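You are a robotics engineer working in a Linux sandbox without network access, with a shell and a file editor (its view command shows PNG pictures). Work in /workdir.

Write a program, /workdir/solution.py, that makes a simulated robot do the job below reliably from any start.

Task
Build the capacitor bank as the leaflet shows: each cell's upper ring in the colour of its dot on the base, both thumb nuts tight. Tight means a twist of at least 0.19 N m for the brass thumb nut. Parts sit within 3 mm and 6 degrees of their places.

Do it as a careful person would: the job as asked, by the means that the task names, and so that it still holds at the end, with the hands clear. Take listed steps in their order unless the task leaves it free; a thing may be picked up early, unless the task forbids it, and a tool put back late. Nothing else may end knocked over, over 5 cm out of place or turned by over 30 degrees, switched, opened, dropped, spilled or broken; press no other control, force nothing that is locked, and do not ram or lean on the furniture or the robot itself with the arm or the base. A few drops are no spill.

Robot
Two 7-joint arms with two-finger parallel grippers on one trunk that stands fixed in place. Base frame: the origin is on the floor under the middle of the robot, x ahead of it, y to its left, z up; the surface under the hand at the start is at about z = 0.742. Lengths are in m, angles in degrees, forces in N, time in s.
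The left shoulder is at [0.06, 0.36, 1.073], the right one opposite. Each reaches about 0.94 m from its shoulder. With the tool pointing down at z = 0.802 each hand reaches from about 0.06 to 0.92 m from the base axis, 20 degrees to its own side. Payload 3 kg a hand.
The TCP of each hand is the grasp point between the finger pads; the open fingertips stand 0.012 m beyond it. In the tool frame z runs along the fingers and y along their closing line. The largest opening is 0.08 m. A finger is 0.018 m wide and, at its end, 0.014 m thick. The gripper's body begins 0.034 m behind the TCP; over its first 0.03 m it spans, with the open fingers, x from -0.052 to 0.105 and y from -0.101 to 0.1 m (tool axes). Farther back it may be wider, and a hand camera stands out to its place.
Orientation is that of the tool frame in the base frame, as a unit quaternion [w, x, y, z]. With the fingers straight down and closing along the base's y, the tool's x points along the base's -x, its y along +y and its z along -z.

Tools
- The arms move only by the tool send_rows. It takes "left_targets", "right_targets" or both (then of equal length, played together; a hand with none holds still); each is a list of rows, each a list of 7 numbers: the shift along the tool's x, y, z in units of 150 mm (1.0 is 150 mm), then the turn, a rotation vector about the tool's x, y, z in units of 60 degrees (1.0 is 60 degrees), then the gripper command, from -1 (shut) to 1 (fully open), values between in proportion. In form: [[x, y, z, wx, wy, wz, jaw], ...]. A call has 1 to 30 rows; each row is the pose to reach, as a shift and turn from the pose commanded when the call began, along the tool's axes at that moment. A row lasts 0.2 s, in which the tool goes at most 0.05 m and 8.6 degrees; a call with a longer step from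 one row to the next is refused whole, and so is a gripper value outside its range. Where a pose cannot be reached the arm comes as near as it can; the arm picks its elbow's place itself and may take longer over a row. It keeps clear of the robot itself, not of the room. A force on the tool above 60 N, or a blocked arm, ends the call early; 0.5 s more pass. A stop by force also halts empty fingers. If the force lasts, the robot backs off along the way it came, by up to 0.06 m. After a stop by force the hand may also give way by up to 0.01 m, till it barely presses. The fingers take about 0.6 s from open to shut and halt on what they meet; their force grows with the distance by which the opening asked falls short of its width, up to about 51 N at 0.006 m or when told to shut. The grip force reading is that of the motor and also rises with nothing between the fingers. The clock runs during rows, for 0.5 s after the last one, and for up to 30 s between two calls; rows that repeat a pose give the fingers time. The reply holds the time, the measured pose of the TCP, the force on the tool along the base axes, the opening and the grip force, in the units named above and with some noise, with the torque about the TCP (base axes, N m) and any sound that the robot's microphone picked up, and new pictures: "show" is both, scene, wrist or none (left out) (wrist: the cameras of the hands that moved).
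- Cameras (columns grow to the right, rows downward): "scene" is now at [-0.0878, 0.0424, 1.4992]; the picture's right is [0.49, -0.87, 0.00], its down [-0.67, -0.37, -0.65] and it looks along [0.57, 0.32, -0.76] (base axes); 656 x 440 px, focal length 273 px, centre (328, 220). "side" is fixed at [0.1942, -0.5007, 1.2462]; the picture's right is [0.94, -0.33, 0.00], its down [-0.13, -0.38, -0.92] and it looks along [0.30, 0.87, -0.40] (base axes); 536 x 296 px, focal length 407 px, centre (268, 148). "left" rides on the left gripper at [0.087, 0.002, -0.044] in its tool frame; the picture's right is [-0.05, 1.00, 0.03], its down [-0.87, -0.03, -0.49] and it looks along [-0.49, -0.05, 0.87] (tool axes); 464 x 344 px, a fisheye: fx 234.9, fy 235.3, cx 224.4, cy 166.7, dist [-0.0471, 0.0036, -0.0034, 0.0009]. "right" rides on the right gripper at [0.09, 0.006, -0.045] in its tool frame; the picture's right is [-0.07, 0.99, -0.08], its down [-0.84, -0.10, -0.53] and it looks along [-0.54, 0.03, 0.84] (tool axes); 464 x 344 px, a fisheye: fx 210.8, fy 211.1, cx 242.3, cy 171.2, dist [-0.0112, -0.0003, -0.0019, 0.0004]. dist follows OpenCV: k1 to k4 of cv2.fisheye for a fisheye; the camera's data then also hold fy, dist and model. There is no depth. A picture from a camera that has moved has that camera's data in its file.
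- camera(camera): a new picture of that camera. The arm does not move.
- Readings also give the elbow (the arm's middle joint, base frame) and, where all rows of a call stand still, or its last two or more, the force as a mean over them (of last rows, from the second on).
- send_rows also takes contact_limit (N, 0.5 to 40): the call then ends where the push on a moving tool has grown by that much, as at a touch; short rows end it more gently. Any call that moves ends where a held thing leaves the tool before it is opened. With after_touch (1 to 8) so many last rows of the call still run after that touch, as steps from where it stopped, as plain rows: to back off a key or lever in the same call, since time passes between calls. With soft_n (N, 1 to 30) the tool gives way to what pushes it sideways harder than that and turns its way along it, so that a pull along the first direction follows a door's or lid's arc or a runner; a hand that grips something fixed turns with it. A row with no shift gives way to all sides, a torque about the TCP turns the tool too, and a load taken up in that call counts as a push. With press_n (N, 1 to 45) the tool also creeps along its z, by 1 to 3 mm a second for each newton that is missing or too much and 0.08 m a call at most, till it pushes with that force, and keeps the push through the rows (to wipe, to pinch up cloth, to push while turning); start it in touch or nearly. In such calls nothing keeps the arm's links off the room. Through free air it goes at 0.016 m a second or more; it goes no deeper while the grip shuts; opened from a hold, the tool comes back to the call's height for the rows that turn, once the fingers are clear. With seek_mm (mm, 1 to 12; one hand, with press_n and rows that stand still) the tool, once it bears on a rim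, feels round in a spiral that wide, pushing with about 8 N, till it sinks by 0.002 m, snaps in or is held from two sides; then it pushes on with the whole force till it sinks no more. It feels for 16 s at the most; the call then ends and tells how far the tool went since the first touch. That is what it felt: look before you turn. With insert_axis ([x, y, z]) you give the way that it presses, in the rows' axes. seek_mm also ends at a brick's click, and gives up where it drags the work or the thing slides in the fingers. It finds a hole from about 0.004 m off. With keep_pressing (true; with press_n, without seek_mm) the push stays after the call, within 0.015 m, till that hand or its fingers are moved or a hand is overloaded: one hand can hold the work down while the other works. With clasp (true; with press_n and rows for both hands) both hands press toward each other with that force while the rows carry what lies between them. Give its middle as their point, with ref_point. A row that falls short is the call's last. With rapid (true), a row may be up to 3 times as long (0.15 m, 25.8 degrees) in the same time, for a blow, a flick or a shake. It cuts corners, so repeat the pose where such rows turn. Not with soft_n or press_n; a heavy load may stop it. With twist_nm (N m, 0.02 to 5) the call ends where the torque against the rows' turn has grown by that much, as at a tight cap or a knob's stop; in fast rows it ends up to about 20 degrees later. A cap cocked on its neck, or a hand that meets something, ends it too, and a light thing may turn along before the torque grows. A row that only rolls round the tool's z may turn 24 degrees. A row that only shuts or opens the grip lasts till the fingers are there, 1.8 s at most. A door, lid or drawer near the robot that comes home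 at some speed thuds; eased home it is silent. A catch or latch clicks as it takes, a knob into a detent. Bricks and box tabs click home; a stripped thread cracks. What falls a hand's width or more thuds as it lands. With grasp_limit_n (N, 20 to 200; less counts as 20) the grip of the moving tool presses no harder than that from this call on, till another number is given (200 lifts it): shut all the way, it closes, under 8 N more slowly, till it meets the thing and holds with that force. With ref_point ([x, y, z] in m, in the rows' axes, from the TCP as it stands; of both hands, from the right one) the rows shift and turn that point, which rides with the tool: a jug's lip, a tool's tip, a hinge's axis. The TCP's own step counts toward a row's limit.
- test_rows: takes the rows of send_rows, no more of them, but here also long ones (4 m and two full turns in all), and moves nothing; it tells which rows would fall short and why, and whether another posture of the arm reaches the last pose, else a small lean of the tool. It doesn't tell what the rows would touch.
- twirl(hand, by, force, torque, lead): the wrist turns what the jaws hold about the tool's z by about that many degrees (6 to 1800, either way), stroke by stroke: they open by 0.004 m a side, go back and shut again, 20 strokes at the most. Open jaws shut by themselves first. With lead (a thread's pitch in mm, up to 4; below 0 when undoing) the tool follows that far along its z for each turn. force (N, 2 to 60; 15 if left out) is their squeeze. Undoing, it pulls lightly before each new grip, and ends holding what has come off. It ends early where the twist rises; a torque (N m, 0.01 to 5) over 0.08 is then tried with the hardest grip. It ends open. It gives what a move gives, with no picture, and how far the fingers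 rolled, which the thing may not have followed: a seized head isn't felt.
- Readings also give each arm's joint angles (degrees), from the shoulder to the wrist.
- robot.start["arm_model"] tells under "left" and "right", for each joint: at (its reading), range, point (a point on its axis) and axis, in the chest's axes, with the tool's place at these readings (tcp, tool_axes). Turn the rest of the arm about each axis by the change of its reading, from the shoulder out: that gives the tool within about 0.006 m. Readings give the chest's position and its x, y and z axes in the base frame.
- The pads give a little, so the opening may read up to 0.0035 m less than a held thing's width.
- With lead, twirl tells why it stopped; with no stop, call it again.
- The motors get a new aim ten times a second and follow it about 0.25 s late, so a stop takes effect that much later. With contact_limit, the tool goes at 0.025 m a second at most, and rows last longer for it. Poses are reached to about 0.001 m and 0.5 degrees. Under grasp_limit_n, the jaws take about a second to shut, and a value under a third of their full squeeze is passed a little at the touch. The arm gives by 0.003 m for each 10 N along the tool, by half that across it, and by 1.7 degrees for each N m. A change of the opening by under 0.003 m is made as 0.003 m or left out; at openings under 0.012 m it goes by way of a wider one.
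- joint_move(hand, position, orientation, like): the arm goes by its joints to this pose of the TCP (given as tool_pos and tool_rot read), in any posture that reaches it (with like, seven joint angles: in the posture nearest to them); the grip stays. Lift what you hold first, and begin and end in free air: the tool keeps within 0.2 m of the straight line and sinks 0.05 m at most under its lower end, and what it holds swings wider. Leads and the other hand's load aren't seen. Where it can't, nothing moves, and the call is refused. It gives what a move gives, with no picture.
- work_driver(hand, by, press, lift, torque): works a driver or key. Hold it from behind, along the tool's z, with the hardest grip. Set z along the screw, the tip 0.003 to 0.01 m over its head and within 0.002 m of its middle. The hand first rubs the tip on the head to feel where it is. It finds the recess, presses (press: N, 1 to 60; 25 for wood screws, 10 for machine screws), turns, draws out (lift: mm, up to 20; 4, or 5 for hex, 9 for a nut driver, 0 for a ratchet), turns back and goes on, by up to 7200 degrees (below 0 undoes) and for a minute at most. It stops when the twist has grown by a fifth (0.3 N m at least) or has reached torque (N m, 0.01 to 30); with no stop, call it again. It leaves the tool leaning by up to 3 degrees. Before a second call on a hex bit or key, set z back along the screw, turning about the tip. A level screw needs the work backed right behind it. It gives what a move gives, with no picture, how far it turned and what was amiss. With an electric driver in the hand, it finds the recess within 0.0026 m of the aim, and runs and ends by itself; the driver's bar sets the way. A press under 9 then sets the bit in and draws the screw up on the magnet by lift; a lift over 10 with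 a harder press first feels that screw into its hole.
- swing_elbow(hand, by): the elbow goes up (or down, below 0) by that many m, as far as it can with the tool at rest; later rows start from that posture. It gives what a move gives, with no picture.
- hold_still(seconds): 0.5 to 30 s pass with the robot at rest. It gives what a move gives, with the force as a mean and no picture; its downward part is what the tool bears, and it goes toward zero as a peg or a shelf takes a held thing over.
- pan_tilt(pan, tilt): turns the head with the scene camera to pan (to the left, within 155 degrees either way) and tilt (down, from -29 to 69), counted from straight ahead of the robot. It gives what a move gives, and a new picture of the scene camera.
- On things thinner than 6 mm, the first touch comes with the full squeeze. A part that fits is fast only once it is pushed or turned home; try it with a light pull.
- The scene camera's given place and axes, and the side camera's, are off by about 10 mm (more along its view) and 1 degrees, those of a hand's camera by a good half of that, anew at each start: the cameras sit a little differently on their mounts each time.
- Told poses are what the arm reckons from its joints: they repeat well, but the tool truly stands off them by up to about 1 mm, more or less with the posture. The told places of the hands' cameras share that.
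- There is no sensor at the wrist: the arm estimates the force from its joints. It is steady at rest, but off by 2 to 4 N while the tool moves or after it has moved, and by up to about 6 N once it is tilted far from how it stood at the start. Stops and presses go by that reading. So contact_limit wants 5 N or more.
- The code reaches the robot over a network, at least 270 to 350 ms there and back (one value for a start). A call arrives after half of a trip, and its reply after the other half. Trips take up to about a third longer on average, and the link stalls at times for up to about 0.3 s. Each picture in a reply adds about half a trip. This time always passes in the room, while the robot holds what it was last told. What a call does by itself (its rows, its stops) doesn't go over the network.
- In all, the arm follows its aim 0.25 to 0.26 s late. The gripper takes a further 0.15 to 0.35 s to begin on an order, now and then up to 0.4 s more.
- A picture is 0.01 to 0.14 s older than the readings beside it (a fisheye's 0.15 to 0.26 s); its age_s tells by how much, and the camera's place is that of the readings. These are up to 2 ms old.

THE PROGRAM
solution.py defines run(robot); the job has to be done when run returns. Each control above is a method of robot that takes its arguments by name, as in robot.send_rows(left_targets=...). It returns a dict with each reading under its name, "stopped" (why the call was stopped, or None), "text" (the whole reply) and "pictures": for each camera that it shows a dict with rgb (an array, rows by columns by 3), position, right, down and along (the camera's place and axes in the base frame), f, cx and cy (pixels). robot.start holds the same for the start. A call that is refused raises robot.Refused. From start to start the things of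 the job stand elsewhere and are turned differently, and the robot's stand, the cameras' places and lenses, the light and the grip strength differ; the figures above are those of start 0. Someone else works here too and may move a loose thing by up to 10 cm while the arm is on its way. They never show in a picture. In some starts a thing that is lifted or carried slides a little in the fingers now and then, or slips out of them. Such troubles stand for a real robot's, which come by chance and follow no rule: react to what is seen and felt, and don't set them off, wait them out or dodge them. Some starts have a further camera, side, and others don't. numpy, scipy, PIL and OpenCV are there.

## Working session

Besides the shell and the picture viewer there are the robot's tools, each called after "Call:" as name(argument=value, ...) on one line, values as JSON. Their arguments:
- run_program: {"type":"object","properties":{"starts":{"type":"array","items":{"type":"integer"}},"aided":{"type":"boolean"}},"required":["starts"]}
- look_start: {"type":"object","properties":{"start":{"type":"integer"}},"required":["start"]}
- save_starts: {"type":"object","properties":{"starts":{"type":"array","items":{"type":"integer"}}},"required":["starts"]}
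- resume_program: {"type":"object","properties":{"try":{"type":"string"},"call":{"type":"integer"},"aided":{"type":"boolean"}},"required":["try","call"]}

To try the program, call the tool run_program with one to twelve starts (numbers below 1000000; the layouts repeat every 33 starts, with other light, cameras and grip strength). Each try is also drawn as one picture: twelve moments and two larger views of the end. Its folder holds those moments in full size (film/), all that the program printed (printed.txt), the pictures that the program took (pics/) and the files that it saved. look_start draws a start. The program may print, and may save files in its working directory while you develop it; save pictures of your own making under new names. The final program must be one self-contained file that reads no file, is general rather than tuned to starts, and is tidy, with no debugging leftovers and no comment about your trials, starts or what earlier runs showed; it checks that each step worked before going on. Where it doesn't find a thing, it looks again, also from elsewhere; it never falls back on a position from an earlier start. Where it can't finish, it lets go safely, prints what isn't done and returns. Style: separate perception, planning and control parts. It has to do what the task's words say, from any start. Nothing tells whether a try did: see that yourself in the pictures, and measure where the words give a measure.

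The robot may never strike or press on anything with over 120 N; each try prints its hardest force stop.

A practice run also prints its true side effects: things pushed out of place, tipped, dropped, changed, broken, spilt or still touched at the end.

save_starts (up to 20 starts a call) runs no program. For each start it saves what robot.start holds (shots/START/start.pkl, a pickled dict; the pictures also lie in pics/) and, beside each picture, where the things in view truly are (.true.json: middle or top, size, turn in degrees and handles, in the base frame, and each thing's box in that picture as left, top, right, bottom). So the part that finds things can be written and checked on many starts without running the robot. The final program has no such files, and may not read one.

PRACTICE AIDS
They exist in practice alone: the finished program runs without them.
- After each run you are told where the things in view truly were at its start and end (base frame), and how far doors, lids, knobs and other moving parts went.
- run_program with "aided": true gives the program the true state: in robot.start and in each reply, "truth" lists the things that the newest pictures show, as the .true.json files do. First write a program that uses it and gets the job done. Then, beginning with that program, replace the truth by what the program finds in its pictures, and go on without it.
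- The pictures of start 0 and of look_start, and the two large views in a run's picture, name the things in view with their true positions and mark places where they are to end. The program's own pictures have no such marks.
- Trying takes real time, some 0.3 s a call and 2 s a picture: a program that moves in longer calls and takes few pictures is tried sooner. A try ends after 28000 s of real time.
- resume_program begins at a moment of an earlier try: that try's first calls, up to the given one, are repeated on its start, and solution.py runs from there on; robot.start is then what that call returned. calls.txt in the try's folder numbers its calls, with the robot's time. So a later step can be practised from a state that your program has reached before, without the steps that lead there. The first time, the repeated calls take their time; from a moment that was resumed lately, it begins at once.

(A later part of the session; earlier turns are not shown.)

```bash
cd /workdir && cat src/h_arm.py src/i_job.py
```

```text
# ======================================================================================
# Control
# ======================================================================================

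class Arm:
    """One arm with its gripper and its camera."""

    def __init__(self, robot, side):
        self.robot, self.side = robot, side
        self.note(robot.start)
        self.kinematics = Kinematics(robot.start["arm_model"][side], np.array(robot.start["chest position"]))
        self.eye = Eye(robot.start["pictures"][side], self.tool)
        self.asked_opening, self.parked = MAX_OPENING, False
        self.load, self.held = None, None  # the part in the fingers, and its pose in the tool's frame

    def note(self, reply):
        def reading(name):
            return np.array(reply[f"{self.side}_{name}"], float)

        self.tool = pose(reading("tool_pos"), Rotation.from_quat(np.roll(reading("tool_rot"), -1)).as_matrix())
        self.joints, self.force = np.radians(reading("joint angles")), reading("force")
        self.opening, self.stopped = float(reading("grip_width")), reply.get("stopped")
        return reply

    def follow(self, poses, opening=None, **options):
        """Runs through tool poses, one a row. Tells whether it got to the end."""
        self.asked_opening = self.asked_opening if opening is None else min(opening, MAX_OPENING)
        jaw = 2 * self.asked_opening / MAX_OPENING - 1
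        for first in range(0, len(poses), 30):
            steps = inverse(self.tool) @ np.array(poses[first:first + 30])
            rows = np.c_[steps[:, :3, 3] / 0.15, rotation_vector(steps[:, :3, :3]) / 60, np.full(len(steps), jaw)]
            self.note(self.robot.send_rows(**{f"{self.side}_targets": rows.tolist()}, **options))
            if self.stopped:
                return False
        return True

    def line(self, *corners, stride=0.035, opening=None, **options):
        """Goes straight from corner to corner, by one stride a row at most."""
        poses, start = [], self.tool
        for corner, most in zip(corners, np.broadcast_to(stride, len(corners))):
            step = inverse(start) @ corner
            count = 1 + int(max(length(step[:3, 3]) / most, length(rotation_vector(step[:3, :3])) / 6))
            poses, start = poses + [blend(start, corner, (k + 1) / count) for k in range(count)], corner
        return self.follow(poses + poses[-1:], opening, **options)

    def feel(self, *corners, stride=5 * MM, limit=9):
        """Goes slowly and stops at a touch. Tells whether it got to the end untouched."""
        return self.line(*corners, stride=stride, contact_limit=limit)

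    def swing(self, tool, joints):
        """Goes to a tool pose by the joints. Tells whether it got there."""
        try:
            self.note(self.robot.joint_move(hand=self.side, position=tool[:3, 3].tolist(), like=np.degrees(joints).tolist(),
                                            orientation=np.roll(Rotation.from_matrix(tool[:3, :3]).as_quat(), 1).tolist()))
        except self.robot.Refused:
            path = np.linspace(self.joints, joints, 3 + int(np.degrees(abs(joints - self.joints).max()) / 5))
            self.line(*self.kinematics.forward(path[1:-1])[0], tool)
        return not self.stopped and self.is_at(tool, 0.01)

    def is_at(self, tool, within):
        return length(carry(self.tool, 0.05 * np.eye(3)) - carry(tool, 0.05 * np.eye(3)), axis=1).max() < within

    def set_fingers(self, opening):
        self.follow([self.tool] * 3, opening)

    def look(self):
        view = View(self.robot.camera(camera=self.side)["pictures"][self.side], self.eye, self.opening)
        self.tool = view.tool
        return view


# ======================================================================================
# The job
# ======================================================================================

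@dataclass(eq=False)
class Slot:
    """A part's place in the bank (mm, in the base's frame)."""
    name: str
    kind: str
    x: float
    z: float
    entry: float  # so far over its place the part first meets what it goes into
    guides: list = field(default_factory=list)  # the slots whose parts it has to fit
    tilt: float = 0
    part: Part = None

    def pose(self, scene):
        return scene.base @ pose(np.array([self.x, 0, self.z]) * scene.unit, turn(X, self.tilt))

    def aim(self, scene):
        """Its pose, moved to suit where its guides really are."""
        if not self.guides:
            return self.pose(scene)
        shifts = []
        for guide in self.guides:
            local = inverse(scene.base) @ guide.part.frame
            lever = (self.x - guide.x) * local[1, 0] / local[0, 0] if guide.kind in PLATES else 0
            shifts.append([local[0, 3] - guide.x * scene.unit, local[1, 3] + lever * scene.unit, 0])
        shares = {"cell": [0.7, 0.3], "link": [0.5, 0.5], "bar": [0.2, 0.2]}.get(self.kind, [1])
        skew = heading(np.subtract(shifts[1], shifts[0]) + PITCH * scene.unit * X) if self.kind == "link" else 0
        return shifted(self.pose(scene), scene.base[:3, :3] @ np.dot(shares, shifts)) @ pose(rotation=turn(Z, skew))

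    def miss(self, scene, frame):
        """How far a pose is from the slot: across, in height, and in degrees."""
        local = inverse(self.pose(scene)) @ frame
        skew = 90 - abs(90 - angle_between(local[:3, 0], X)) if self.kind in PLATES else 0
        return length(local[:2, 3]), frame[2, 3] - self.pose(scene)[2, 3], max(skew, angle_between(local[:3, 2], Z))


def leaflet_steps():
    """The leaflet's steps in their order; within a step the order is free."""
    low_links = [Slot(f"lower link {k + 1}", "link", 2 * PITCH * (k - 1), 3, 5) for k in range(3)]
    frame = Slot("cell frame", "frame", 0, SPACER_HEIGHT + 4.5, ROD_HEIGHT - SPACER_HEIGHT)
    cells = [Slot(f"cell {k + 1}", "cell", x, 38, 20, [frame, low_links[k // 2]], 180 * (k % 2)) for k, x in enumerate(SEATS)]
    top_links = [Slot(f"upper link {k + 1}", "link", PITCH * (2 * k - 1), 73, 7, cells[2 * k + 1:2 * k + 3]) for k in range(2)]
    posts = [Slot(kind, kind, cell.x, 81, 7, [cell]) for kind, cell in (("red post", cells[0]), ("black post", cells[5]))]
    bar = Slot("clamp bar", "bar", 0, 80, ROD_HEIGHT - 76, posts)
    nuts = [Slot(f"{end} thumb nut", "nut", x, 90.5, ROD_HEIGHT - 84) for end, x in zip(("left", "right"), RODS)]
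    return [low_links, [frame], cells, top_links, posts, [bar], nuts]


class Job:
    def __init__(self, robot):
        self.robot, self.steps = robot, leaflet_steps()
        self.arms = [Arm(robot, "left"), Arm(robot, "right")]
        self.scene = self.planner = None

    def do(self):
        self.survey()
        for step in self.steps:
            self.complete(step)
        for arm in self.arms:
            self.park(arm)

    # ---- getting about

    def body(self, arm):
        """The hand with its load, as balls in the tool's frame."""
        load = [moved_balls(arm.held, self.scene.shapes[arm.load.kind].balls)] if arm.load else []
        return np.vstack([PALM, finger_balls(arm.opening)] + load)

    def travel(self, arm, stop):
        for tool, joints in self.planner.route(arm, stop, self.body(arm), arm.load):
            arm.parked = False
            if not arm.swing(tool, joints):
                raise Trouble(f"the {arm.side} arm stopped on its way: {arm.stopped}")

    def park(self, arm):
        if not arm.parked:
            self.travel(arm, self.planner.parking(arm))
            arm.parked = True

    def go(self, arm, stop):
        """Goes to a stop, once the other arm is out of the way."""
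        self.park(self.arms[arm is self.arms[0]])
        self.travel(arm, stop)

    def go_over(self, arm, tool):
        self.go(arm, self.planner.standoff(arm, tool, self.body(arm), arm.load))

    def descend(self, arm, tool):
        """From a standoff across to over a pose, and down to it."""
        if not (arm.line(shifted(tool, (arm.tool[2, 3] - tool[2, 3]) * Z), tool, stride=0.025) and arm.is_at(tool, 5 * MM)):
            raise Trouble(f"the {arm.side} hand did not get down: {arm.stopped}")

    def ascend(self, arm):
        """Straight up, and across to a standoff."""
        tool, _ = self.planner.standoff(arm, arm.tool, self.body(arm), arm.load)
        rise = tool[2, 3] - arm.tool[2, 3]
        arm.line(shifted(arm.tool, min(rise, 0.02) * Z), shifted(arm.tool, rise * Z), tool, stride=[0.008, 0.03, 0.03])

    # ---- looking round

    def look_round(self, arm, stops):
        views = []
        for stop in stops:
            try:
                self.go(arm, stop)
            except Trouble as trouble:
                print(f"left out a view: {trouble}")
                continue
            arm.follow([arm.tool] * (1 if arm.asked_opening == MAX_OPENING else 4), MAX_OPENING)
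            views.append(arm.look())
        return views

    def find_the_base(self):
        """Looks from high up round the place that the head looks at."""
        head, (left, right) = self.robot.start["pictures"]["scene"], self.arms
        middle = head["position"] + head["along"] * (ROUGH_BASE_TOP - head["position"][2]) / head["along"][2]
        self.scene = Scene(pose(middle, turn(Z, -90)), 1.0)
        self.planner = Planner(self.scene, self.arms)
        right.parked = right.swing(*self.planner.parking(right))
        for x, y, z, pitch in ((0.03, 0, 0.3, -5), (0.03, 0, 0.3, 15), (-0.03, -0.08, 0.32, 0), (-0.03, 0.06, 0.32, 0), (-0.06, 0, 0.22, 20)):
            reach = middle + [x, y, z] - left.kinematics.shoulder
            tool = pose(left.kinematics.shoulder + reach * min(1, 0.68 / length(reach)), tool_rotation(heading(reach) / 2, pitch))
            if left.swing(tool, left.kinematics.solve(tool[None])[0][0]) and left.follow([tool]):
                found = find_base(left.look(), middle, 0.4)
                if found:
                    return found
        raise Trouble("the base was not found")

    def survey(self):
        """Calibrates each hand's camera on the base's dots, and looks over that hand's half of the bench."""
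        self.scene = self.planner.scene = Scene(*self.find_the_base())
        overview = []
        for arm, places in zip(self.arms, SURVEY_PLACES):
            views, found = [], None
            for count in (8, 5, 5):
                if found is None:
                    views += self.look_round(arm, self.planner.calibration_stops(arm, count))
                    found = calibrate(arm.eye, views, self.scene.base, self.scene.scale, bool(overview))
            if found is None:
                raise Trouble(f"the {arm.side} camera could not be calibrated")
            if not overview:
                self.scene = self.planner.scene = Scene(*found)
            for x, y in places:
                overview += self.look_round(arm, self.planner.views_of(arm, carry(self.scene.mat, [x, y, 0]), 0.09, 0.28, 1))
        if not self.scene.find_fixtures(overview):
            raise Trouble("the mat, the tray or the leaflet was not found")
        self.scene.find_missing(overview, self.scene.area, COUNTS)
        self.scene.add_board()

    def search(self, kind, points):
        """Looks for a part of this kind near each of the points in turn, from several sides."""
        for point in points:
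            arm = min(self.arms, key=lambda a: length((point - a.kinematics.shoulder)[:2]) + 0.15 * a.parked)
            point = np.r_[point[:2], self.scene.bench]
            views = self.look_round(arm, self.planner.views_of(arm, point, 0.1, 0.25, 3))
            for thorough in (False, True):
                if len(views) > 1 and self.scene.find_missing(views, self.scene.around(point, 0.22), [kind], thorough):
                    return

    def find_again(self, part, points):
        self.scene.parts.remove(part)
        self.search(part.kind, points)

    # ---- handling parts

    def take(self, plan):
        arm, part, scene = plan.arm, plan.part, self.scene
        if arm.asked_opening < MAX_OPENING:
            arm.set_fingers(MAX_OPENING)
        self.go_over(arm, plan.take)
        self.descend(arm, shifted(plan.take, 0.06 * Z))
        seen = scene.see_part(part, [arm.look()], LEVEL * [1, 1, 2, 1, 1, part.kind in PLATES or abs(part.frame[2, 2]) < 0.9] + 1e-6)
        if seen is None:
            raise Lost(f"the {part.kind} is not where it was", part.frame[:3, 3])
        tool, part.frame = seen @ inverse(part.frame) @ plan.take, seen
        if length(tool[:3, 3] - plan.take[:3, 3]) > 6 * MM:
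            raise Trouble(f"the {part.kind} has moved a little")
        arm.set_fingers(plan.grip.width + TAKING_GAP)
        arm.feel(shifted(tool, 0.04 * Z), tool)
        if not arm.is_at(tool, 3 * MM):
            self.planner.failures.append(plan.take)
            raise Trouble(f"the fingers did not get round the {part.kind}")
        arm.set_fingers(0)
        print('   grip', arm.opening, plan.grip.width)
        if not -5 * MM < arm.opening - plan.grip.width < 2 * MM:
            arm.set_fingers(plan.grip.width + TAKING_GAP)
            self.planner.failures.append(plan.take)
            raise Lost(f"the fingers did not close on the {part.kind}", part.frame[:3, 3])
        arm.load, arm.held = part, shifted(inverse(plan.grip.tool), (inverse(arm.tool) @ tool)[:3, 3] * [1, 0, 1])
        self.ascend(arm)

    def check_load(self, arm):
        """Looks how the part lies in the fingers. Returns that view."""
        view = arm.look()
        held = self.scene.see_held(arm.load.kind, arm.held, view) if arm.opening > 4 * MM else None
        if held is None:
            raise Lost(f"the {arm.load.kind} has slipped", arm.tool[:3, 3])
        arm.held, arm.load.frame = held, arm.tool @ held
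        return view

    def take_aim(self, arm, slot, spin):
        """Looks at the load and at its slot. Returns the tool's pose that brings the one into the other."""
        view = self.check_load(arm)
        self.scene.see_base([view])
        for guide in slot.guides:
            self.see_built_in(guide, [view])
        return slot.aim(self.scene) @ spin @ inverse(arm.held)

    def see_built_in(self, slot, views):
        seen = self.scene.see_part(slot.part, views, np.array([MM, MM, 0.3 * MM, 0.05, 0.05, 1 if slot.kind in PLATES else 0.01]), (5, 3, 2, 2))
        if seen is not None:
            slot.part.frame = seen
        return seen is not None

    def insert(self, plan):
        """Lowers the load into its slot, and tries again a little aside if it catches."""
        arm, slot, scene = plan.arm, plan.slot, self.scene
        spin, entry = inverse(slot.pose(scene)) @ plan.leave @ inverse(plan.grip.tool), slot.entry * scene.unit
        if slot.kind == "bar":  # held over the base, it hides it
            self.go_over(arm, shifted(plan.leave, -0.11 * scene.base[:3, 1]))
            scene.see_base([self.check_load(arm)])
        self.go_over(arm, plan.leave)
        self.descend(arm, shifted(self.take_aim(arm, slot, spin), (entry + 8 * MM) * Z))
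        for aside in ASIDE:
            tool = shifted(self.take_aim(arm, slot, spin), scene.base[:3, :2] @ aside * MM)
            stages = {"frame": [entry - 12 * MM, 0], "nut": [entry - 3 * MM]}.get(slot.kind, [0])
            for height in stages:
                lead = min(arm.tool[2, 3] - tool[2, 3], entry + 3 * MM)
                arm.feel(*[shifted(tool, h * Z) for h in (lead, min(lead, height + 6 * MM), height - MM)], stride=[1.5 * MM, 4 * MM, 2 * MM], limit=7)
                print('   tool miss', (inverse(tool) @ arm.tool)[:3, 3] * 1e3, arm.force, bool(arm.stopped))
                self.check_load(arm)
                across, above, askew = slot.miss(scene, arm.load.frame)
                print('   in hand', round(across * 1e3, 1), round((above - height) * 1e3, 1), round(askew, 1))
                if slot.kind == "nut":
                    return
                if above - height > 2 * MM or askew > (1.5 if slot.kind in ("frame", "bar") else 3):
                    break
            else:
                return
            arm.line(shifted(arm.tool, (tool[2, 3] + entry + 8 * MM - arm.tool[2, 3]) * Z), stride=8 * MM)
        raise Trouble(f"the {slot.name} does not go in")

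    def let_go(self, arm):
        arm.set_fingers(arm.opening + 2 * MM + LEAVING_GAP)
        arm.load.frame, arm.load = arm.tool @ arm.held, None

    def tighten(self, arm):
        for _ in range(8):
            r = arm.note(self.robot.twirl(hand=arm.side, by=1800, torque=0.25, lead=1.0))
            print(r["text"][:300], r["text"][-500:], (inverse(self.scene.base) @ arm.tool)[:3, 3] * 1e3, arm.force)
            arm.look()
            if arm.stopped:
                break
        arm.load.frame, arm.load = arm.tool @ arm.held, None
        arm.asked_opening = arm.opening

    def build_in(self, plan):
        arm, slot, part = plan.arm, plan.slot, plan.part
        self.insert(plan)
        if slot.kind == "nut":
            self.tighten(arm)
        else:
            self.let_go(arm)
        slot.part, part.built_in = part, True
        self.ascend(arm)
        arm.set_fingers(MAX_OPENING)
        view = arm.look()
        self.scene.see_base([view])
        ok = self.see_built_in(slot, [view])
        print(slot.name, ok, np.array(slot.miss(self.scene, part.frame)) * [1e3, 1e3, 1])

    def set_down(self, plan):
        """Lays the load on a free spot of the bench."""
        arm, spot = plan.arm, plan.leave @ inverse(plan.grip.tool)
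        self.go_over(arm, plan.leave)
        self.check_load(arm)
        tool = spot @ inverse(arm.held)
        self.descend(arm, shifted(tool, 0.02 * Z))
        arm.feel(shifted(tool, 5 * MM * Z), shifted(tool, -2 * MM * Z), stride=[5 * MM, 2 * MM], limit=6)
        self.let_go(arm)
        plan.part.frame = spot
        self.ascend(arm)

    # ---- the leaflet's steps

    def choose(self, slots):
        """The next transfer toward these slots. Lying cells go first, while there is room to tip them in."""
        parts = [part for part in self.scene.parts if not part.built_in and part.kind in [slot.kind for slot in slots]]
        parts.sort(key=lambda part: (abs(part.frame[2, 2]) > 0.5, length((part.frame - self.scene.base)[:2, 3])))
        plans = []
        for part in parts:
            plans.append(self.planner.transfer(part, self.slots_for(part, parts, slots)))
            if plans[-1].cost < 9:
                break
        plan = min(plans, key=lambda option: option.cost, default=None)
        if plan is None or not np.isfinite(plan.cost):
            raise Stuck(f"no {slots[0].kind} can be brought into its place")
        return plan

    @staticmethod
    def slots_for(part, parts, slots):
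        """The slots that a part may have: a cell leaves those alone that standing cells fit as they stand."""
        slots = [slot for slot in slots if slot.kind == part.kind]

        def spare(tilt):
            standing = [other for other in parts if other is not part and abs(angle_between(other.frame[:3, 2], Z) - tilt) < 30]
            return sum(slot.tilt == tilt for slot in slots) > len(standing)

        return [slot for slot in slots if spare(slot.tilt)] or slots if part.kind == "cell" else slots[:1]

    def complete(self, step):
        for _ in range(8 + 3 * len(step)):
            slots = [slot for slot in step if slot.part is None]
            if not slots:
                return
            plan = self.choose(slots)
            print(f"{plan.arm.side} hand: {plan.part.kind} to {plan.slot.name if plan.slot else 'a free spot'}")
            trace("plan", plan)
            try:
                self.take(plan)
                self.build_in(plan) if plan.slot else self.set_down(plan)
            except Trouble as trouble:
                print(f"trouble: {trouble}")
                self.recover(plan, trouble)

    def recover(self, plan, trouble):
        arm = plan.arm
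        if arm.load and arm.opening > 4 * MM:
            raise Stuck(str(trouble))
        lost, place, arm.load = arm.load or isinstance(trouble, Lost), arm.tool[:3, 3], None
        self.ascend(arm)
        if lost:
            self.find_again(plan.part, [place])


class Lost(Trouble):
    pass


class Stuck(Exception):
    pass


ROUGH_BASE_TOP = 0.756
SURVEY_PLACES = ([(-0.05, -0.12), (-0.3, -0.12), (-0.32, 0.05), (-0.3, 0.2), (-0.05, 0.1)],
                 [(0.15, -0.12), (0.36, -0.12), (0.36, 0.04), (0.34, 0.19), (0.15, 0.1)])
ASIDE = np.array([(0, 0), (0, 0), (1, 0), (-1, 0), (0, 1), (0, -1), (1.6, 1.2), (-1.6, -1.2), (1.6, -1.2), (-1.6, 1.2)])


def run(robot):
    Job(robot).do()
```

```bash
cd /workdir && cat src/d_fit.py src/d_gcal.py src/e_find.py | cut -c1-200
```

```text
# ======================================================================================
# Perception: fitting a shape to the edges in pictures
# ======================================================================================

@dataclass
class Match:
    """A shape's edge samples in one view, with the nearest edges of the picture."""
    points: np.ndarray
    across: np.ndarray
    found: np.ndarray
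    trust: np.ndarray
    outline: np.ndarray


def match_edges(view, shape, into_camera, reach, screens):
    """Looks for the picture's edges up to reach pixels beside those of the shape."""
    edges, outline = shape.facing(inverse(into_camera)[:3, 3])
    seen = view.shows(carry(view.frame @ into_camera, edges[:, 0]), screens)
    edges, outline = edges[seen], outline[seen]
    if len(edges) < 5:
        return None
    pixels = view.eye.project(carry(into_camera, edges[:, 0]))
    along = unit(view.eye.project(carry(into_camera, edges[:, 0] + 0.1 * MM * edges[:, 1])) - pixels)
    across, offsets = along @ [[0, 1], [-1, 0]], np.arange(-reach - 1, reach + 1.1, 0.5)
    lines = pixels[:, None] + offsets[:, None] * across[:, None]
    beside = [sample(view.light, lines + side * along[:, None], cv2.INTER_LANCZOS4) for side in (-0.8, 0.8)]
    light, askew = np.mean(beside, 0), length(beside[1] - beside[0], axis=-1)[:, 2:-2] / 1.6
    slope, colours = length(light[:, 2:] - light[:, :-2], axis=-1), np.maximum(light, 0) ** (1 / GAMMA)
    before, here, after = slope[:, :-2], slope[:, 1:-1], slope[:, 2:]
    offsets = offsets[2:-2] + 0.25 * (after - before) / np.maximum(2 * here - before - after, 1e-6)
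    contrast = length(colours[:, 3:-1] - colours[:, 1:-3], axis=-1) / (3 + 0.035 * colours[:, 2:-2].mean(-1))
    contrast *= ((here >= before) & (here > after)) * ramp(askew / (here + 1e-6), 0.9, 0.4)
    best = np.arange(len(edges)), np.argmax(contrast / (1.5 + contrast) / (1 + 2 * (offsets / reach) ** 2), axis=1)
    found = (pixels * across).sum(1) + np.clip(offsets[best], -reach - 1, reach + 1)
    return Match(edges[:, 0], across, found, contrast[best] ** 3 / (1 + contrast[best] ** 3), outline)


def align(shape, views, into_cameras, spread, reaches, screens=()):
    """Finds the values for which the shape's edges fall on those of the pictures.

    into_cameras maps values to the shape's pose in each camera; the values are expected within about
    spread of zero. Returns them, their covariance, and the share of the outline that is borne out.
    """
    values, covariance, support = np.zeros(len(spread)), np.diag(spread ** 2), 0.0
    for reach in reaches:
        matches = [match_edges(view, shape, frame, reach, screens) for view, frame in zip(views, into_cameras(values))]
        if not any(matches):
            return values, covariance, 0.0

        def misses(trial):
            return np.concatenate([(view.eye.project(carry(frame, match.points)) * match.across).sum(1) - match.found
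                                   for view, frame, match in zip(views, into_cameras(trial), matches) if match])

        trust = np.concatenate([match.trust for match in matches if match])
        worth = np.concatenate([np.where(match.outline, 1.0, 0.6) for match in matches if match])
        miss = left = misses(values)
        slopes = np.stack([misses(values + step) - miss for step in np.diag(spread) * 1e-3], 1) * 1e3
        for tolerance in (0.6, 0.4, 0.3, 0.25, 0.25):
            weighted = slopes.T * (2 * trust * worth / (1 + (left / (tolerance * reach)) ** 2) ** 1.5)
            doubt = inverse(weighted @ slopes + np.eye(len(spread)))
            step = -doubt @ (weighted @ miss + values / spread)
            left = miss + slopes @ step
        values, covariance = values + step * spread, doubt * np.outer(spread, spread)
        support = np.average(trust / (1 + (left / 1.1) ** 6), weights=worth)
    return values, covariance, support


def nudged(frame, values, pivot):
    """The frame, shifted along and turned about the axes of a pivot frame by six values."""
    return pivot @ pose(values[:3], turn(values[3:6], 1)) @ inverse(pivot) @ frame


COARSE, FINE = (9, 7, 5, 4, 3, 2, 2), (4, 3, 2, 2)
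LEVEL = np.array([5 * MM, 5 * MM, 0.3 * MM, 0.05, 0.05, 5])
FREE = np.array([5 * MM, 5 * MM, 3 * MM, 5, 5, 5])


def fit(shape, guess, views, spread=LEVEL, reaches=FINE, screens=(), pivot=None):
    """The shape's pose near a guess, and how well the pictures bear it out (0 to 1)."""
    pivot = pose(guess[:3, 3]) if pivot is None else pivot
    cameras = inverse(np.array([view.frame for view in views]))
    values, _, support = align(shape, views, lambda v: cameras @ nudged(guess, v, pivot), spread, reaches, screens)
    return nudged(guess, values, pivot), support


# ======================================================================================
# Perception: the base's dots, and the calibration of the cameras on them
# ======================================================================================

def spot_strength(image, radius):
    """How far each pixel stands out over all of a ring around it."""
    image = cv2.GaussianBlur(image, (0, 0), radius / 5)
    ring = np.rint(radius * np.array([turn(Z, a)[:2, 0] for a in range(0, 360, 45)])).astype(int)
    return np.min([image - np.roll(image, offset, (0, 1)) for offset in ring], axis=0)


def find_base(view, centre, reach):
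    """The frame and the scale of a base whose six dots show near a point, or None."""
    points, colours = level_map(view, pose(centre), (-reach, reach), (-reach, reach), MM)
    logs = np.log(colours + 8)
    red, dark = spot_strength(logs[..., 0] - logs[..., 1], 6), spot_strength(-logs[..., 0], 6)
    reds = peaks(red, 9, 0.1, 40)
    red, dark = ndimage.maximum_filter(red, 5), ndimage.maximum_filter(dark, 5)
    best, row = 0.07, None
    for first, fifth in itertools.permutations(reds, 2):
        cells = np.rint(first + (fifth - first) * np.arange(6)[:, None] / 4).astype(int)
        if 0.8 < length(fifth - first) / (4 * PITCH) < 1.22 and 0 <= cells.min() and cells.max() < len(red):
            score = np.sort(np.r_[red[tuple(cells[::2].T)], dark[tuple(cells[1::2].T)]])[:2].mean()
            if score > best:
                best, row = score, points[tuple(cells.T)]
    if row is None:
        return None
    scale, rotation = length(row[5] - row[0]) / (5 * PITCH * MM), turn(Z, heading(row[5] - row[0]))
    return pose(row.mean(0) - rotation @ DOTS.mean(0) * scale * MM, rotation), scale


def resized(frame, factor):
    return frame @ np.diag([factor, factor, factor, 1.0])


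def locate_dots(view, centre):
    """The pixels at the middles of the six dots, or None."""
    found = find_base(view, centre, 0.2)
    if found is None:
        return None
    frame, support = fit(with_dots(Shape(spacing=1.2)), resized(*found), [view], FREE, (2, 2, 2))
    return view.project(carry(frame, DOTS * MM)) if support > 0.6 else None


def dot_pixels(eye, tools, base, values):
    """Where the dots appear from each tool pose.

    The values change the base (shift, heading, size) and the camera's mount (shift, turn).
    """
    base = resized(nudged(base, np.r_[values[:3], 0, 0, values[3]], pose(base[:3, 3])), 1 + values[4])
    cameras = tools @ eye.told_mount @ pose(values[5:8], turn(values[8:], 1))
    return eye.project(carry(inverse(cameras) @ base, DOTS * MM))


CALIBRATION_SPREAD = np.array([0.1, 0.1, 0.05, 20, 0.2, 0.01, 0.01, 0.02, 1.5, 1.5, 1.5])


def dot_weights(eye, tools, base):
    """For each view, what turns its misses into independent ones: the told tool pose is a little off, too."""
    wobbles = [pose(step[:3], turn(step[3:], 1)) for step in np.diag([0.25 * MM] * 3 + [0.04] * 3)]
    still = dot_pixels(eye, tools, base, np.zeros(11))
    slopes = np.stack([dot_pixels(eye, tools @ wobble, base, np.zeros(11)) - still for wobble in wobbles], -1)
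    slopes = slopes.reshape(len(tools), 12, 6)
    return inverse(np.linalg.cholesky(0.08 ** 2 * np.eye(12) + slopes @ slopes.transpose(0, 2, 1)))


def most_telling(eye, tools, base, count):
    """Indices of those tool poses from which the dots pin the camera's mount down best."""
    slopes = np.stack([dot_pixels(eye, tools, base, step) - dot_pixels(eye, tools, base, 0 * step)
                       for step in np.diag(CALIBRATION_SPREAD) * 1e-4], axis=-1).reshape(len(tools), 12, 11) * 1e4
    slopes = dot_weights(eye, tools, base) @ slopes
    gains = slopes.transpose(0, 2, 1) @ slopes
    matter = (CALIBRATION_SPREAD * [0, 0, 1, 0.002, 0.15, 1, 1, 1, 0.002, 0.002, 0.002]) ** 2
    known, chosen = np.eye(11), []
    for _ in range(min(count, len(tools))):
        doubt = np.einsum("nii,i->n", inverse(known + gains), matter)
        doubt[chosen] = np.inf
        chosen.append(int(np.argmin(doubt)))
        known = known + gains[chosen[-1]]
    return chosen


def calibrate(eye, views, base, scale, base_known):
    """Corrects the camera's mount from views of the dots. Returns the base's frame and scale, or None."""
    seen = [(view.tool, locate_dots(view, base[:3, 3])) for view in views]
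    seen, sized = [pair for pair in seen if pair[1] is not None], resized(base, scale)
    spread = CALIBRATION_SPREAD.copy()
    if base_known:
        spread[2], spread[4] = MM, 0.002
    while len(seen) >= 7:
        tools, pixels = map(np.array, zip(*seen))
        weights = dot_weights(eye, tools, sized)

        def misses(values):
            return (weights @ (dot_pixels(eye, tools, sized, values) - pixels).reshape(-1, 12, 1))[..., 0]

        values = least_squares(lambda v: np.r_[misses(v * spread).ravel(), v], np.zeros(11), method="lm").x * spread
        worst = np.sqrt((misses(values) ** 2).mean(1))
        if worst.max() < 3:
            eye.correction, eye.calibrated = pose(values[5:8], turn(values[8:], 1)), True
            return pose(base[:3, 3] + values[:3], turn(Z, values[3]) @ base[:3, :3]), scale * (1 + values[4])
        del seen[int(np.argmax(worst))]
    return None


# ======================================================================================
# Perception: finding things
# ======================================================================================

# How a part may rest: the tilt of its z and the height of its middle (mm).
STANCES = {"link": [(0, 3)], "frame": [(0, 4.5)], "bar": [(0, 4)], "cell": [(90, 17.5), (0, 39), (180, 39)],
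           "red post": [(0, 11), (108, 7.7)], "black post": [(0, 11), (108, 7.7)], "nut": [(0, 6.5), (180, 6.5), (90, 13)]}
MAIN_PAINT = {"link": "copper", "frame": "dark", "bar": "white", "cell": "blue",
              "red post": "brass", "black post": "brass", "nut": "brass"}
GROUNDS = np.array([0, 14.5, 7, 22]) * MM  # the bench, the base or the board's rails, a flat part, the tray
SURE = 0.22


@dataclass
class Area:
    """A rectangle on the bench top: ranges of x and y in a level frame."""
    frame: np.ndarray
    x: tuple
    y: tuple

    def grid(self, step, heights=(0.0,)):
        return carry(self.frame, lattice(np.arange(*self.x, step), np.arange(*self.y, step), heights))

    def holds(self, points):
        x, y, _ = np.moveaxis(carry(inverse(self.frame), points), -1, 0)
        return (self.x[0] < x) & (x < self.x[1]) & (self.y[0] < y) & (y < self.y[1])


def best_views(views, point, count, screens=()):
    """The nearest views that look down on a point."""
    good = [v for v in views if angle_between(v.place - point, Z) < 66 and v.shows(point, screens)]
    return sorted(good, key=lambda v: length(v.place - point))[:count]


def likeness(shape, frames, views, screens=()):
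    """For each of a stack of poses, how well the colours there agree with each of the shape's paints (0 to 1)."""
    spots, paints = shape.painted_spots
    points, normals = carry(frames, spots[:, 0]), spots[:, 1] @ frames[:, :3, :3].transpose(0, 2, 1)
    groups, agreed, total = np.equal.outer(paints, np.unique(paints)).astype(float), 0, 1e-6
    for view in views:
        looks, seen = view.paint_at(points, paints)
        weight = np.maximum((unit(view.place - points) * normals).sum(-1), 0) * (view.shows(points, screens) if screens else seen)
        agreed, total = agreed + (looks * weight) @ groups, total + weight @ groups
    return np.average(np.sqrt(agreed / total), -1, np.minimum(total, 8)) ** 2 if views else np.zeros(len(frames))


def colour_seeds(views, area, paint, solids, count):
    """Places in space that have this paint in the views that show them, the clearest first."""
    points = area.grid(5 * MM, np.array([6, 13, 20, 28, 37, 47, 58, 70, 84, 98, 112]) * MM)
    total, weights, witnesses = 0, 2.0, 0
    for view in views:
        looks, seen = view.paint_at(points, PAINTS.index(paint))
        weight = seen / ((points - view.place) ** 2).sum(-1)
        total, weights, witnesses = total + looks * weight, weights + weight, witnesses + seen
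    score = total / weights * (witnesses > 1)
    likely = score > 0.1
    score[likely] *= np.min([solid.distance(points[likely]) for solid in solids], axis=0) > 3 * MM
    return points[tuple(peaks(ndimage.gaussian_filter(score, (1.4, 1.4, 0.6)), (7, 7, 9), 0.2, count).T)]


def search_colours(shape, seed, tilt, lowest, views):
    """The pose near a seed, at this tilt and with its middle not under the lowest, whose colours agree best."""
    rng, reach = np.random.default_rng(1), length(shape.spots[:, 0], axis=1).max()
    spread = np.array([0.25 * reach, 0.25 * reach, 0.2 * reach, 25])
    trials = np.c_[seed + rng.normal(size=(250, 3)) * spread[:3], rng.uniform(0, 360, 250)]
    for _ in range(6):
        trials[:, 2] = np.maximum(trials[:, 2], lowest)
        frames = pose(trials[:, :3], turn(Z, trials[:, 3]) @ turn(X, tilt))
        scores = likeness(shape, frames, views)
        best, spread = np.argsort(-scores)[:8], spread * 0.65
        trials = np.repeat(trials[best], 8, axis=0) + rng.normal(size=(64, 4)) * spread
    return scores[best[0]], frames[best[0]]


def guess_by_colour(kind, shape, views, area, solids):
    guesses = []
    for seed in colour_seeds(views, area, MAIN_PAINT[kind], solids, 14):
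        near = best_views(views, seed, 4, solids)
        found = [search_colours(shape, seed, tilt, area.frame[2, 3] + height * shape.unit, near) for tilt, height in STANCES[kind]]
        guesses += [guess for score, guess in found if score > max(0.2, 0.6 * max(other for other, _ in found))]
    return guesses


def guess_by_outline(shape, paint, views, area, ground, yaws, count, step=2 * MM):
    """Level poses, standing so high over the bench, in which the edges and the paint of a flat top show best."""
    rim, face = shape.top
    points = area.grid(step, [ground + face[0, 2] - shape.spots[:, 0, 2].min()])[:, :, 0]
    edges, painted, weights = 0, 0, 2.0
    for view in views:
        colours, (looks, seen) = np.log(view.colours(points) + 10), view.paint_at(points, PAINTS.index(paint))
        slope = cv2.Sobel(colours, -1, 0, 1) + 1j * cv2.Sobel(colours, -1, 1, 0)
        weight = seen / ((points - view.place) ** 2).sum(-1)
        edges = edges + weight * (slope ** 2).sum(-1) / ((abs(slope) ** 2).sum(-1) + 0.6)
        painted, weights = painted + weight * looks, weights + weight
    size = [fft.next_fast_len(n + 40) for n in edges.shape]
    edges, painted = (fft.fft2((image / weights).astype(np.complex64), size) for image in (edges, painted))

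    def mean_under(spectrum, offsets, values):
        stencil = np.zeros_like(spectrum)
        np.add.at(stencil, tuple((np.rint(offsets[:, :2] / step).astype(int) % size).T), values)
        return fft.ifft2(spectrum * fft.fft2(stencil).conj()).real[:len(points), :points.shape[1]] / len(offsets)

    rotations = turn(Z, yaws)
    scores = [mean_under(edges, rim[:, 0] @ rotation.T, -(rim[:, 1] @ rotation.T @ [1, 1j, 0]) ** 2)
              * np.sqrt(abs(mean_under(painted, face @ rotation.T, 1)) + 0.03) for rotation in rotations]
    best = np.argmax(scores, 0)
    return [pose(points[i, j] - face[0, 2] * Z, area.frame[:3, :3] @ rotations[best[i, j]])
            for i, j in peaks(np.max(scores, 0), 7, 0.06, count)]


def settled(kind, shape, frame, bench):
    """The pose set exactly into its stance, and onto the bench, where it is nearly so."""
    axis = frame[:3, 2]
    for tilt, height in STANCES[kind]:
        if abs(angle_between(axis, Z) - tilt) < (1.5 if kind in ("frame", "bar") else 5):
            frame = pose(frame[:3, 3], turn(unit(np.cross(Z, axis)), tilt - angle_between(axis, Z)) @ frame[:3, :3])
            if frame[2, 3] < bench + (height + 2.5) * shape.unit:
                frame[2, 3] = bench + height * shape.unit
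    return frame


def sureness_of(shape, frame, support, views, screens):
    screens = list(screens) + [solid.moved(frame) for solid in shape.solids]
    return support ** 2 * np.sqrt(likeness(shape, frame[None], views, screens)[0])


def judge(kind, shape, guess, views, screens, bench):
    """Refines a guess in several views. Returns how sure it is that the part is there, and its pose."""
    frame, _ = fit(shape, guess, views, LEVEL * [1, 1, 8, 1, 1, 1], (6, 4, 3, 2) if kind == "cell" else (3, 2), screens)
    frame, support = fit(shape, settled(kind, shape, frame, bench), views, LEVEL, (2, 2), screens)
    if 0.4 < support < 0.8:
        tilted, more = fit(shape, frame, views, FREE, (4, 3, 3, 2, 2), screens)
        if more > support + 0.1:
            frame, support = tilted, more - 0.05
    return sureness_of(shape, frame, support, views, screens), settled(kind, shape, frame, bench)


def near_solids(solids, point, reach):
    return [solid for solid in solids if solid.distance(point) < reach]


def find_parts(kind, shape, views, area, solids, thorough):
    """Candidates (sureness, pose) for parts of a kind; unless thorough, only as such parts are laid out."""
    guesses, found = [], []
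    if kind != "cell":
        yaws = {"frame": np.arange(-90, 90, 1.5), "bar": np.arange(-90, 90, 1.5), "link": np.arange(-90, 90, 6)}.get(kind, [0])
        for ground in GROUNDS if thorough else GROUNDS[:2 if kind == "link" else 1]:
            guesses += guess_by_outline(shape, MAIN_PAINT[kind], views, area, ground, yaws, 4 + COUNTS[kind])
    if kind == "cell" or (thorough and kind not in ("frame", "bar")):
        guesses += guess_by_colour(kind, shape, views, area, solids)
    for guess in guesses:
        screens = near_solids(solids, guess[:3, 3], 0.1 + max(SIZES[kind]) * MM / 2)
        near = best_views(views, guess[:3, 3], 5, screens)
        if len(near) > 1 and likeness(shape, guess[None], near)[0] > 0.15:
            found.append(judge(kind, shape, guess, near, screens, area.frame[2, 3]))
    return found


def find_plate(shape, views, area, yaws):
    """The pose of a large dark plate that lies on the bench, or None."""
    guesses = guess_by_outline(shape, "dark", views, area, 0, yaws, 4, 3 * MM)
    fits = [fit(shape, guess, views, LEVEL, (6, 4, 3, 2)) for guess in guesses]
    frame, support = max(fits, key=lambda result: result[1], default=(None, 0))
    return frame if support > 0.35 else None


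def print_agreement(views, frame, x_range, y_range):
    """How well the views agree on fine detail, for each point of a grid on the x-y plane of a frame."""
    total, squares, count = 0, 1e-3, 0
    for view in views:
        points, colours = level_map(view, frame, x_range, y_range, 4 * MM)
        grey = np.log(colours.mean(-1) + 10)
        seen = view.paint_at(points, 0)[1]
        detail = np.clip(cv2.GaussianBlur(grey, (0, 0), 0.8) - cv2.GaussianBlur(grey, (0, 0), 3), -0.1, 0.1) * seen
        total, squares, count = total + detail, squares + detail ** 2, count + seen
    return (total ** 2 - squares) / (count * (count - 1) + 2)


def find_leaflet(views, mat):
    """The leaflet on its stand behind the mat, as a solid, or None: the plane in which the views agree on its print."""
    def plane(values):
        return mat @ pose(values[0] * Y, turn(Z, values[1]) @ turn(X, LEAFLET_LEAN))

    def agreement(values):
        return print_agreement(views, plane(values), (-0.26, 0.24), (0.02, 0.24)).mean()

    best = max(lattice(np.arange(0.08, 0.3, 0.012), np.arange(-20, 21, 5)).reshape(-1, 2), key=agreement)
    for share in (0.5, 0.3, 0.15):
        best = max(best + share * lattice([-0.012, 0, 0.012], [-5, 0, 5]).reshape(-1, 2), key=agreement)
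    columns = print_agreement(views, plane(best), (-0.4, 0.4), (0.05, 0.26)).mean(1)
    printed, _ = ndimage.label(ndimage.binary_closing(columns > 0.3 * np.percentile(columns, 80), np.ones(9)))
    span = -0.4 + 4 * MM * np.flatnonzero(printed == np.argmax(np.bincount(printed, printed > 0)))
    half_width = np.ptp(span) / 2 + 8 * MM
    if not 0.12 < half_width < 0.3:
        return None
    return Solid(plane(best) @ pose([span.mean(), 0.72 * half_width, -0.08]), (half_width, 0.72 * half_width, 0.08))


# ======================================================================================
# Perception: what is known of the bench
# ======================================================================================

@dataclass(eq=False)
class Part:
    kind: str
    frame: np.ndarray
    built_in: bool = False


class Scene:
    """The base, the fixtures round it, and the parts where they were last seen."""

    def __init__(self, base, scale):
        self.base, self.scale, self.unit = base, scale, scale * MM
        self.shapes, self.base_shape = kit_shapes(scale), base_shape(scale)
        self.mat = base @ pose(-BASE_HEIGHT * self.unit * Z)
        self.bench = self.mat[2, 3]
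        self.area = Area(self.mat, (-0.55, 0.55), (-0.35, 0.3))
        self.parts = []
        self.fixtures = {"bench": self.block((-1, -0.35, -0.05), (1.5, 1, 0)),
                         "wall": self.block((-1, -1, -1), (-0.3, 1, 2)),
                         "tray": self.block((-0.4, -0.2, 0), (-0.17, 0.2, 0.09)),
                         "instruments": self.block((0.38, -0.05, 0), (1.5, 1, 0.15)),
                         "leaflet": Solid(self.mat @ pose(0.06 * Y, turn(X, LEAFLET_LEAN)) @ pose(-0.2 * Z), (0.35, 0.38, 0.2))}

    def block(self, low, high):
        return Solid(self.mat @ pose(np.add(low, high) / 2), np.subtract(high, low) / 2)

    def around(self, point, reach):
        x, y, _ = carry(inverse(self.mat), point)
        return Area(self.mat, (x - reach, x + reach), (y - reach, y + reach))

    def solids_of(self, part):
        return [solid.moved(part.frame) for solid in self.shapes[part.kind].solids]

    def solids(self, without=None):
        return (list(self.fixtures.values()) + [solid.moved(self.base) for solid in self.base_shape.solids]
                + [solid for part in self.parts if part is not without for solid in self.solids_of(part)])

    def missing(self):
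        return [kind for kind, count in COUNTS.items() if sum(part.kind == kind for part in self.parts) < count]

    def find_fixtures(self, views):
        """Replaces the first wary guesses of the fixtures by what the views show. Tells whether all were found."""
        mat = find_plate(mat_shape(), views, self.area, np.arange(-30, 30, 0.5))
        if mat is None:
            return False
        self.mat = pose([*mat[:2, 3], self.bench], turn(Z, heading(mat[:3, 0])))
        self.area = Area(self.mat, (-0.45, 0.52), (-0.23, 0.42))
        self.fixtures.update({name: self.block(*corners) for name, corners in FURNITURE.items()})
        shape = tray_shape(self.scale)
        tray, leaflet = find_plate(shape, views, self.area, np.arange(0, 180, 2)), find_leaflet(views, self.mat)
        if tray is None or leaflet is None:
            return False
        self.fixtures.update(tray=shape.solids[0].moved(tray), leaflet=leaflet)
        return True

    def add_board(self):
        """The links' board lies under their row."""
        links = np.array([part.frame[:3, 3] for part in self.parts if part.kind == "link"])
        links = links[links[:, 2] > self.bench + 8 * MM]
        if len(links) > 1:
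            along = np.linalg.svd(links - links.mean(0))[2][0]
            middle = links.mean(0) - (3 * self.unit + 0.01) * Z
            self.fixtures["board"] = Solid(pose(middle, turn(Z, heading(along))), (0.135, 0.02, 0.01))
            self.fixtures["board's foot"] = Solid(pose(middle - 7 * MM * Z, turn(Z, heading(along))), (0.14, 0.05, 0.01))

    def find_missing(self, views, area, kinds, thorough=False):
        """Adds the parts of these kinds that are not known yet and show in the area. Returns them."""
        added = []
        for group in (["frame", "bar"], ["cell"], ["link"], ["nut", "red post", "black post"]):
            found = [(sureness, Part(kind, frame)) for kind in group if kind in kinds and kind in self.missing()
                     for sureness, frame in find_parts(kind, self.shapes[kind], views, area, self.solids(), thorough)]
            for sureness, part in sorted(found, key=lambda candidate: -candidate[0]):
                if sureness > SURE and part.kind in self.missing() and self.has_room(part):
                    added.append(part)
                    self.parts.append(part)
        return added

    def has_room(self, part):
        """Whether a part could be there, on the bench and without sharing its place with another."""
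        for other in self.parts:
            rise = other.frame[2, 3] - part.frame[2, 3]
            if other is not part and abs(rise) < 0.025 and (other.kind == part.kind or other.kind not in ("frame", "bar")):
                inside = carry(part.frame, 0.6 * self.shapes[part.kind].spots[:, 0]) + rise * Z
                if np.mean(np.min([solid.distance(inside) for solid in self.solids_of(other)], 0) < 0) > 0.25:
                    return False
        return self.fixtures["bench"].distance(np.r_[part.frame[:2, 3], self.bench - 0.01]) < 0

    def screens(self, frame, without=None, reach=0.3):
        return near_solids(self.solids(without), frame[:3, 3], reach)

    def see_part(self, part, views, spread=LEVEL, reaches=COARSE, extra_screens=()):
        """The part's pose near where it was last seen, or None if the views don't show it there."""
        shape, screens = self.shapes[part.kind], self.screens(part.frame, part) + list(extra_screens)
        frame, support = fit(shape, part.frame, views, spread, reaches, screens)
        sureness = sureness_of(shape, frame, support, views, screens)
        trace("see", part.kind, shape, part.frame, frame, views, screens, support, sureness)
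        return frame if sureness > SURE else None

    def see_base(self, views, extra_screens=()):
        """Brings the base, with all that is built on it, to where these views show it. Tells whether they do."""
        screens = self.screens(self.base) + list(extra_screens)
        frame, support = fit(self.base_shape, self.base, views, LEVEL * [0.4, 0.4, 3, 1, 1, 0.1], (7, 5, 3, 2, 2), screens)
        trace("base", "base", self.base_shape, self.base, frame, views, screens, support, 0)
        if support > 0.5:
            self.move_base(frame)
        return support > 0.5

    def move_base(self, frame):
        frame = pose(frame[:3, 3], turn(Z, heading(frame[:3, 0])))
        for part in self.parts:
            if part.built_in:
                part.frame = frame @ inverse(self.base) @ part.frame
        self.base = frame

    def see_held(self, kind, held, view):
        """The pose of a part in the tool's frame, or None. Between the pads it can only slide and swivel."""
        shape, tool = self.shapes[kind], view.tool
        spread, best = np.array([3 * MM, 0.3 * MM, 3 * MM, 0.3, 6, 0.3]), (0, held)
        slides = lattice([-6 * MM, 0, 6 * MM], [0], [-4 * MM, 0, 4 * MM, 8 * MM], [0], [-16, -8, 0, 8, 16], [0]).reshape(-1, 6)
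        guesses = np.array([nudged(tool @ held, slide, tool) for slide in slides])
        for guess in [tool @ held, *guesses[np.argsort(-likeness(shape, guesses, [view]))[:12]]]:
            frame, support = fit(shape, guess, [view], spread, COARSE, pivot=tool)
            best = max(best, (support, frame), key=lambda result: result[0])
            if support > 0.7:
                break
        trace("held", kind, shape, tool @ held, best[1], [view], (), best[0], 0)
        return inverse(tool) @ best[1] if best[0] > 0.4 else None


def trace(*args):
    pass
```

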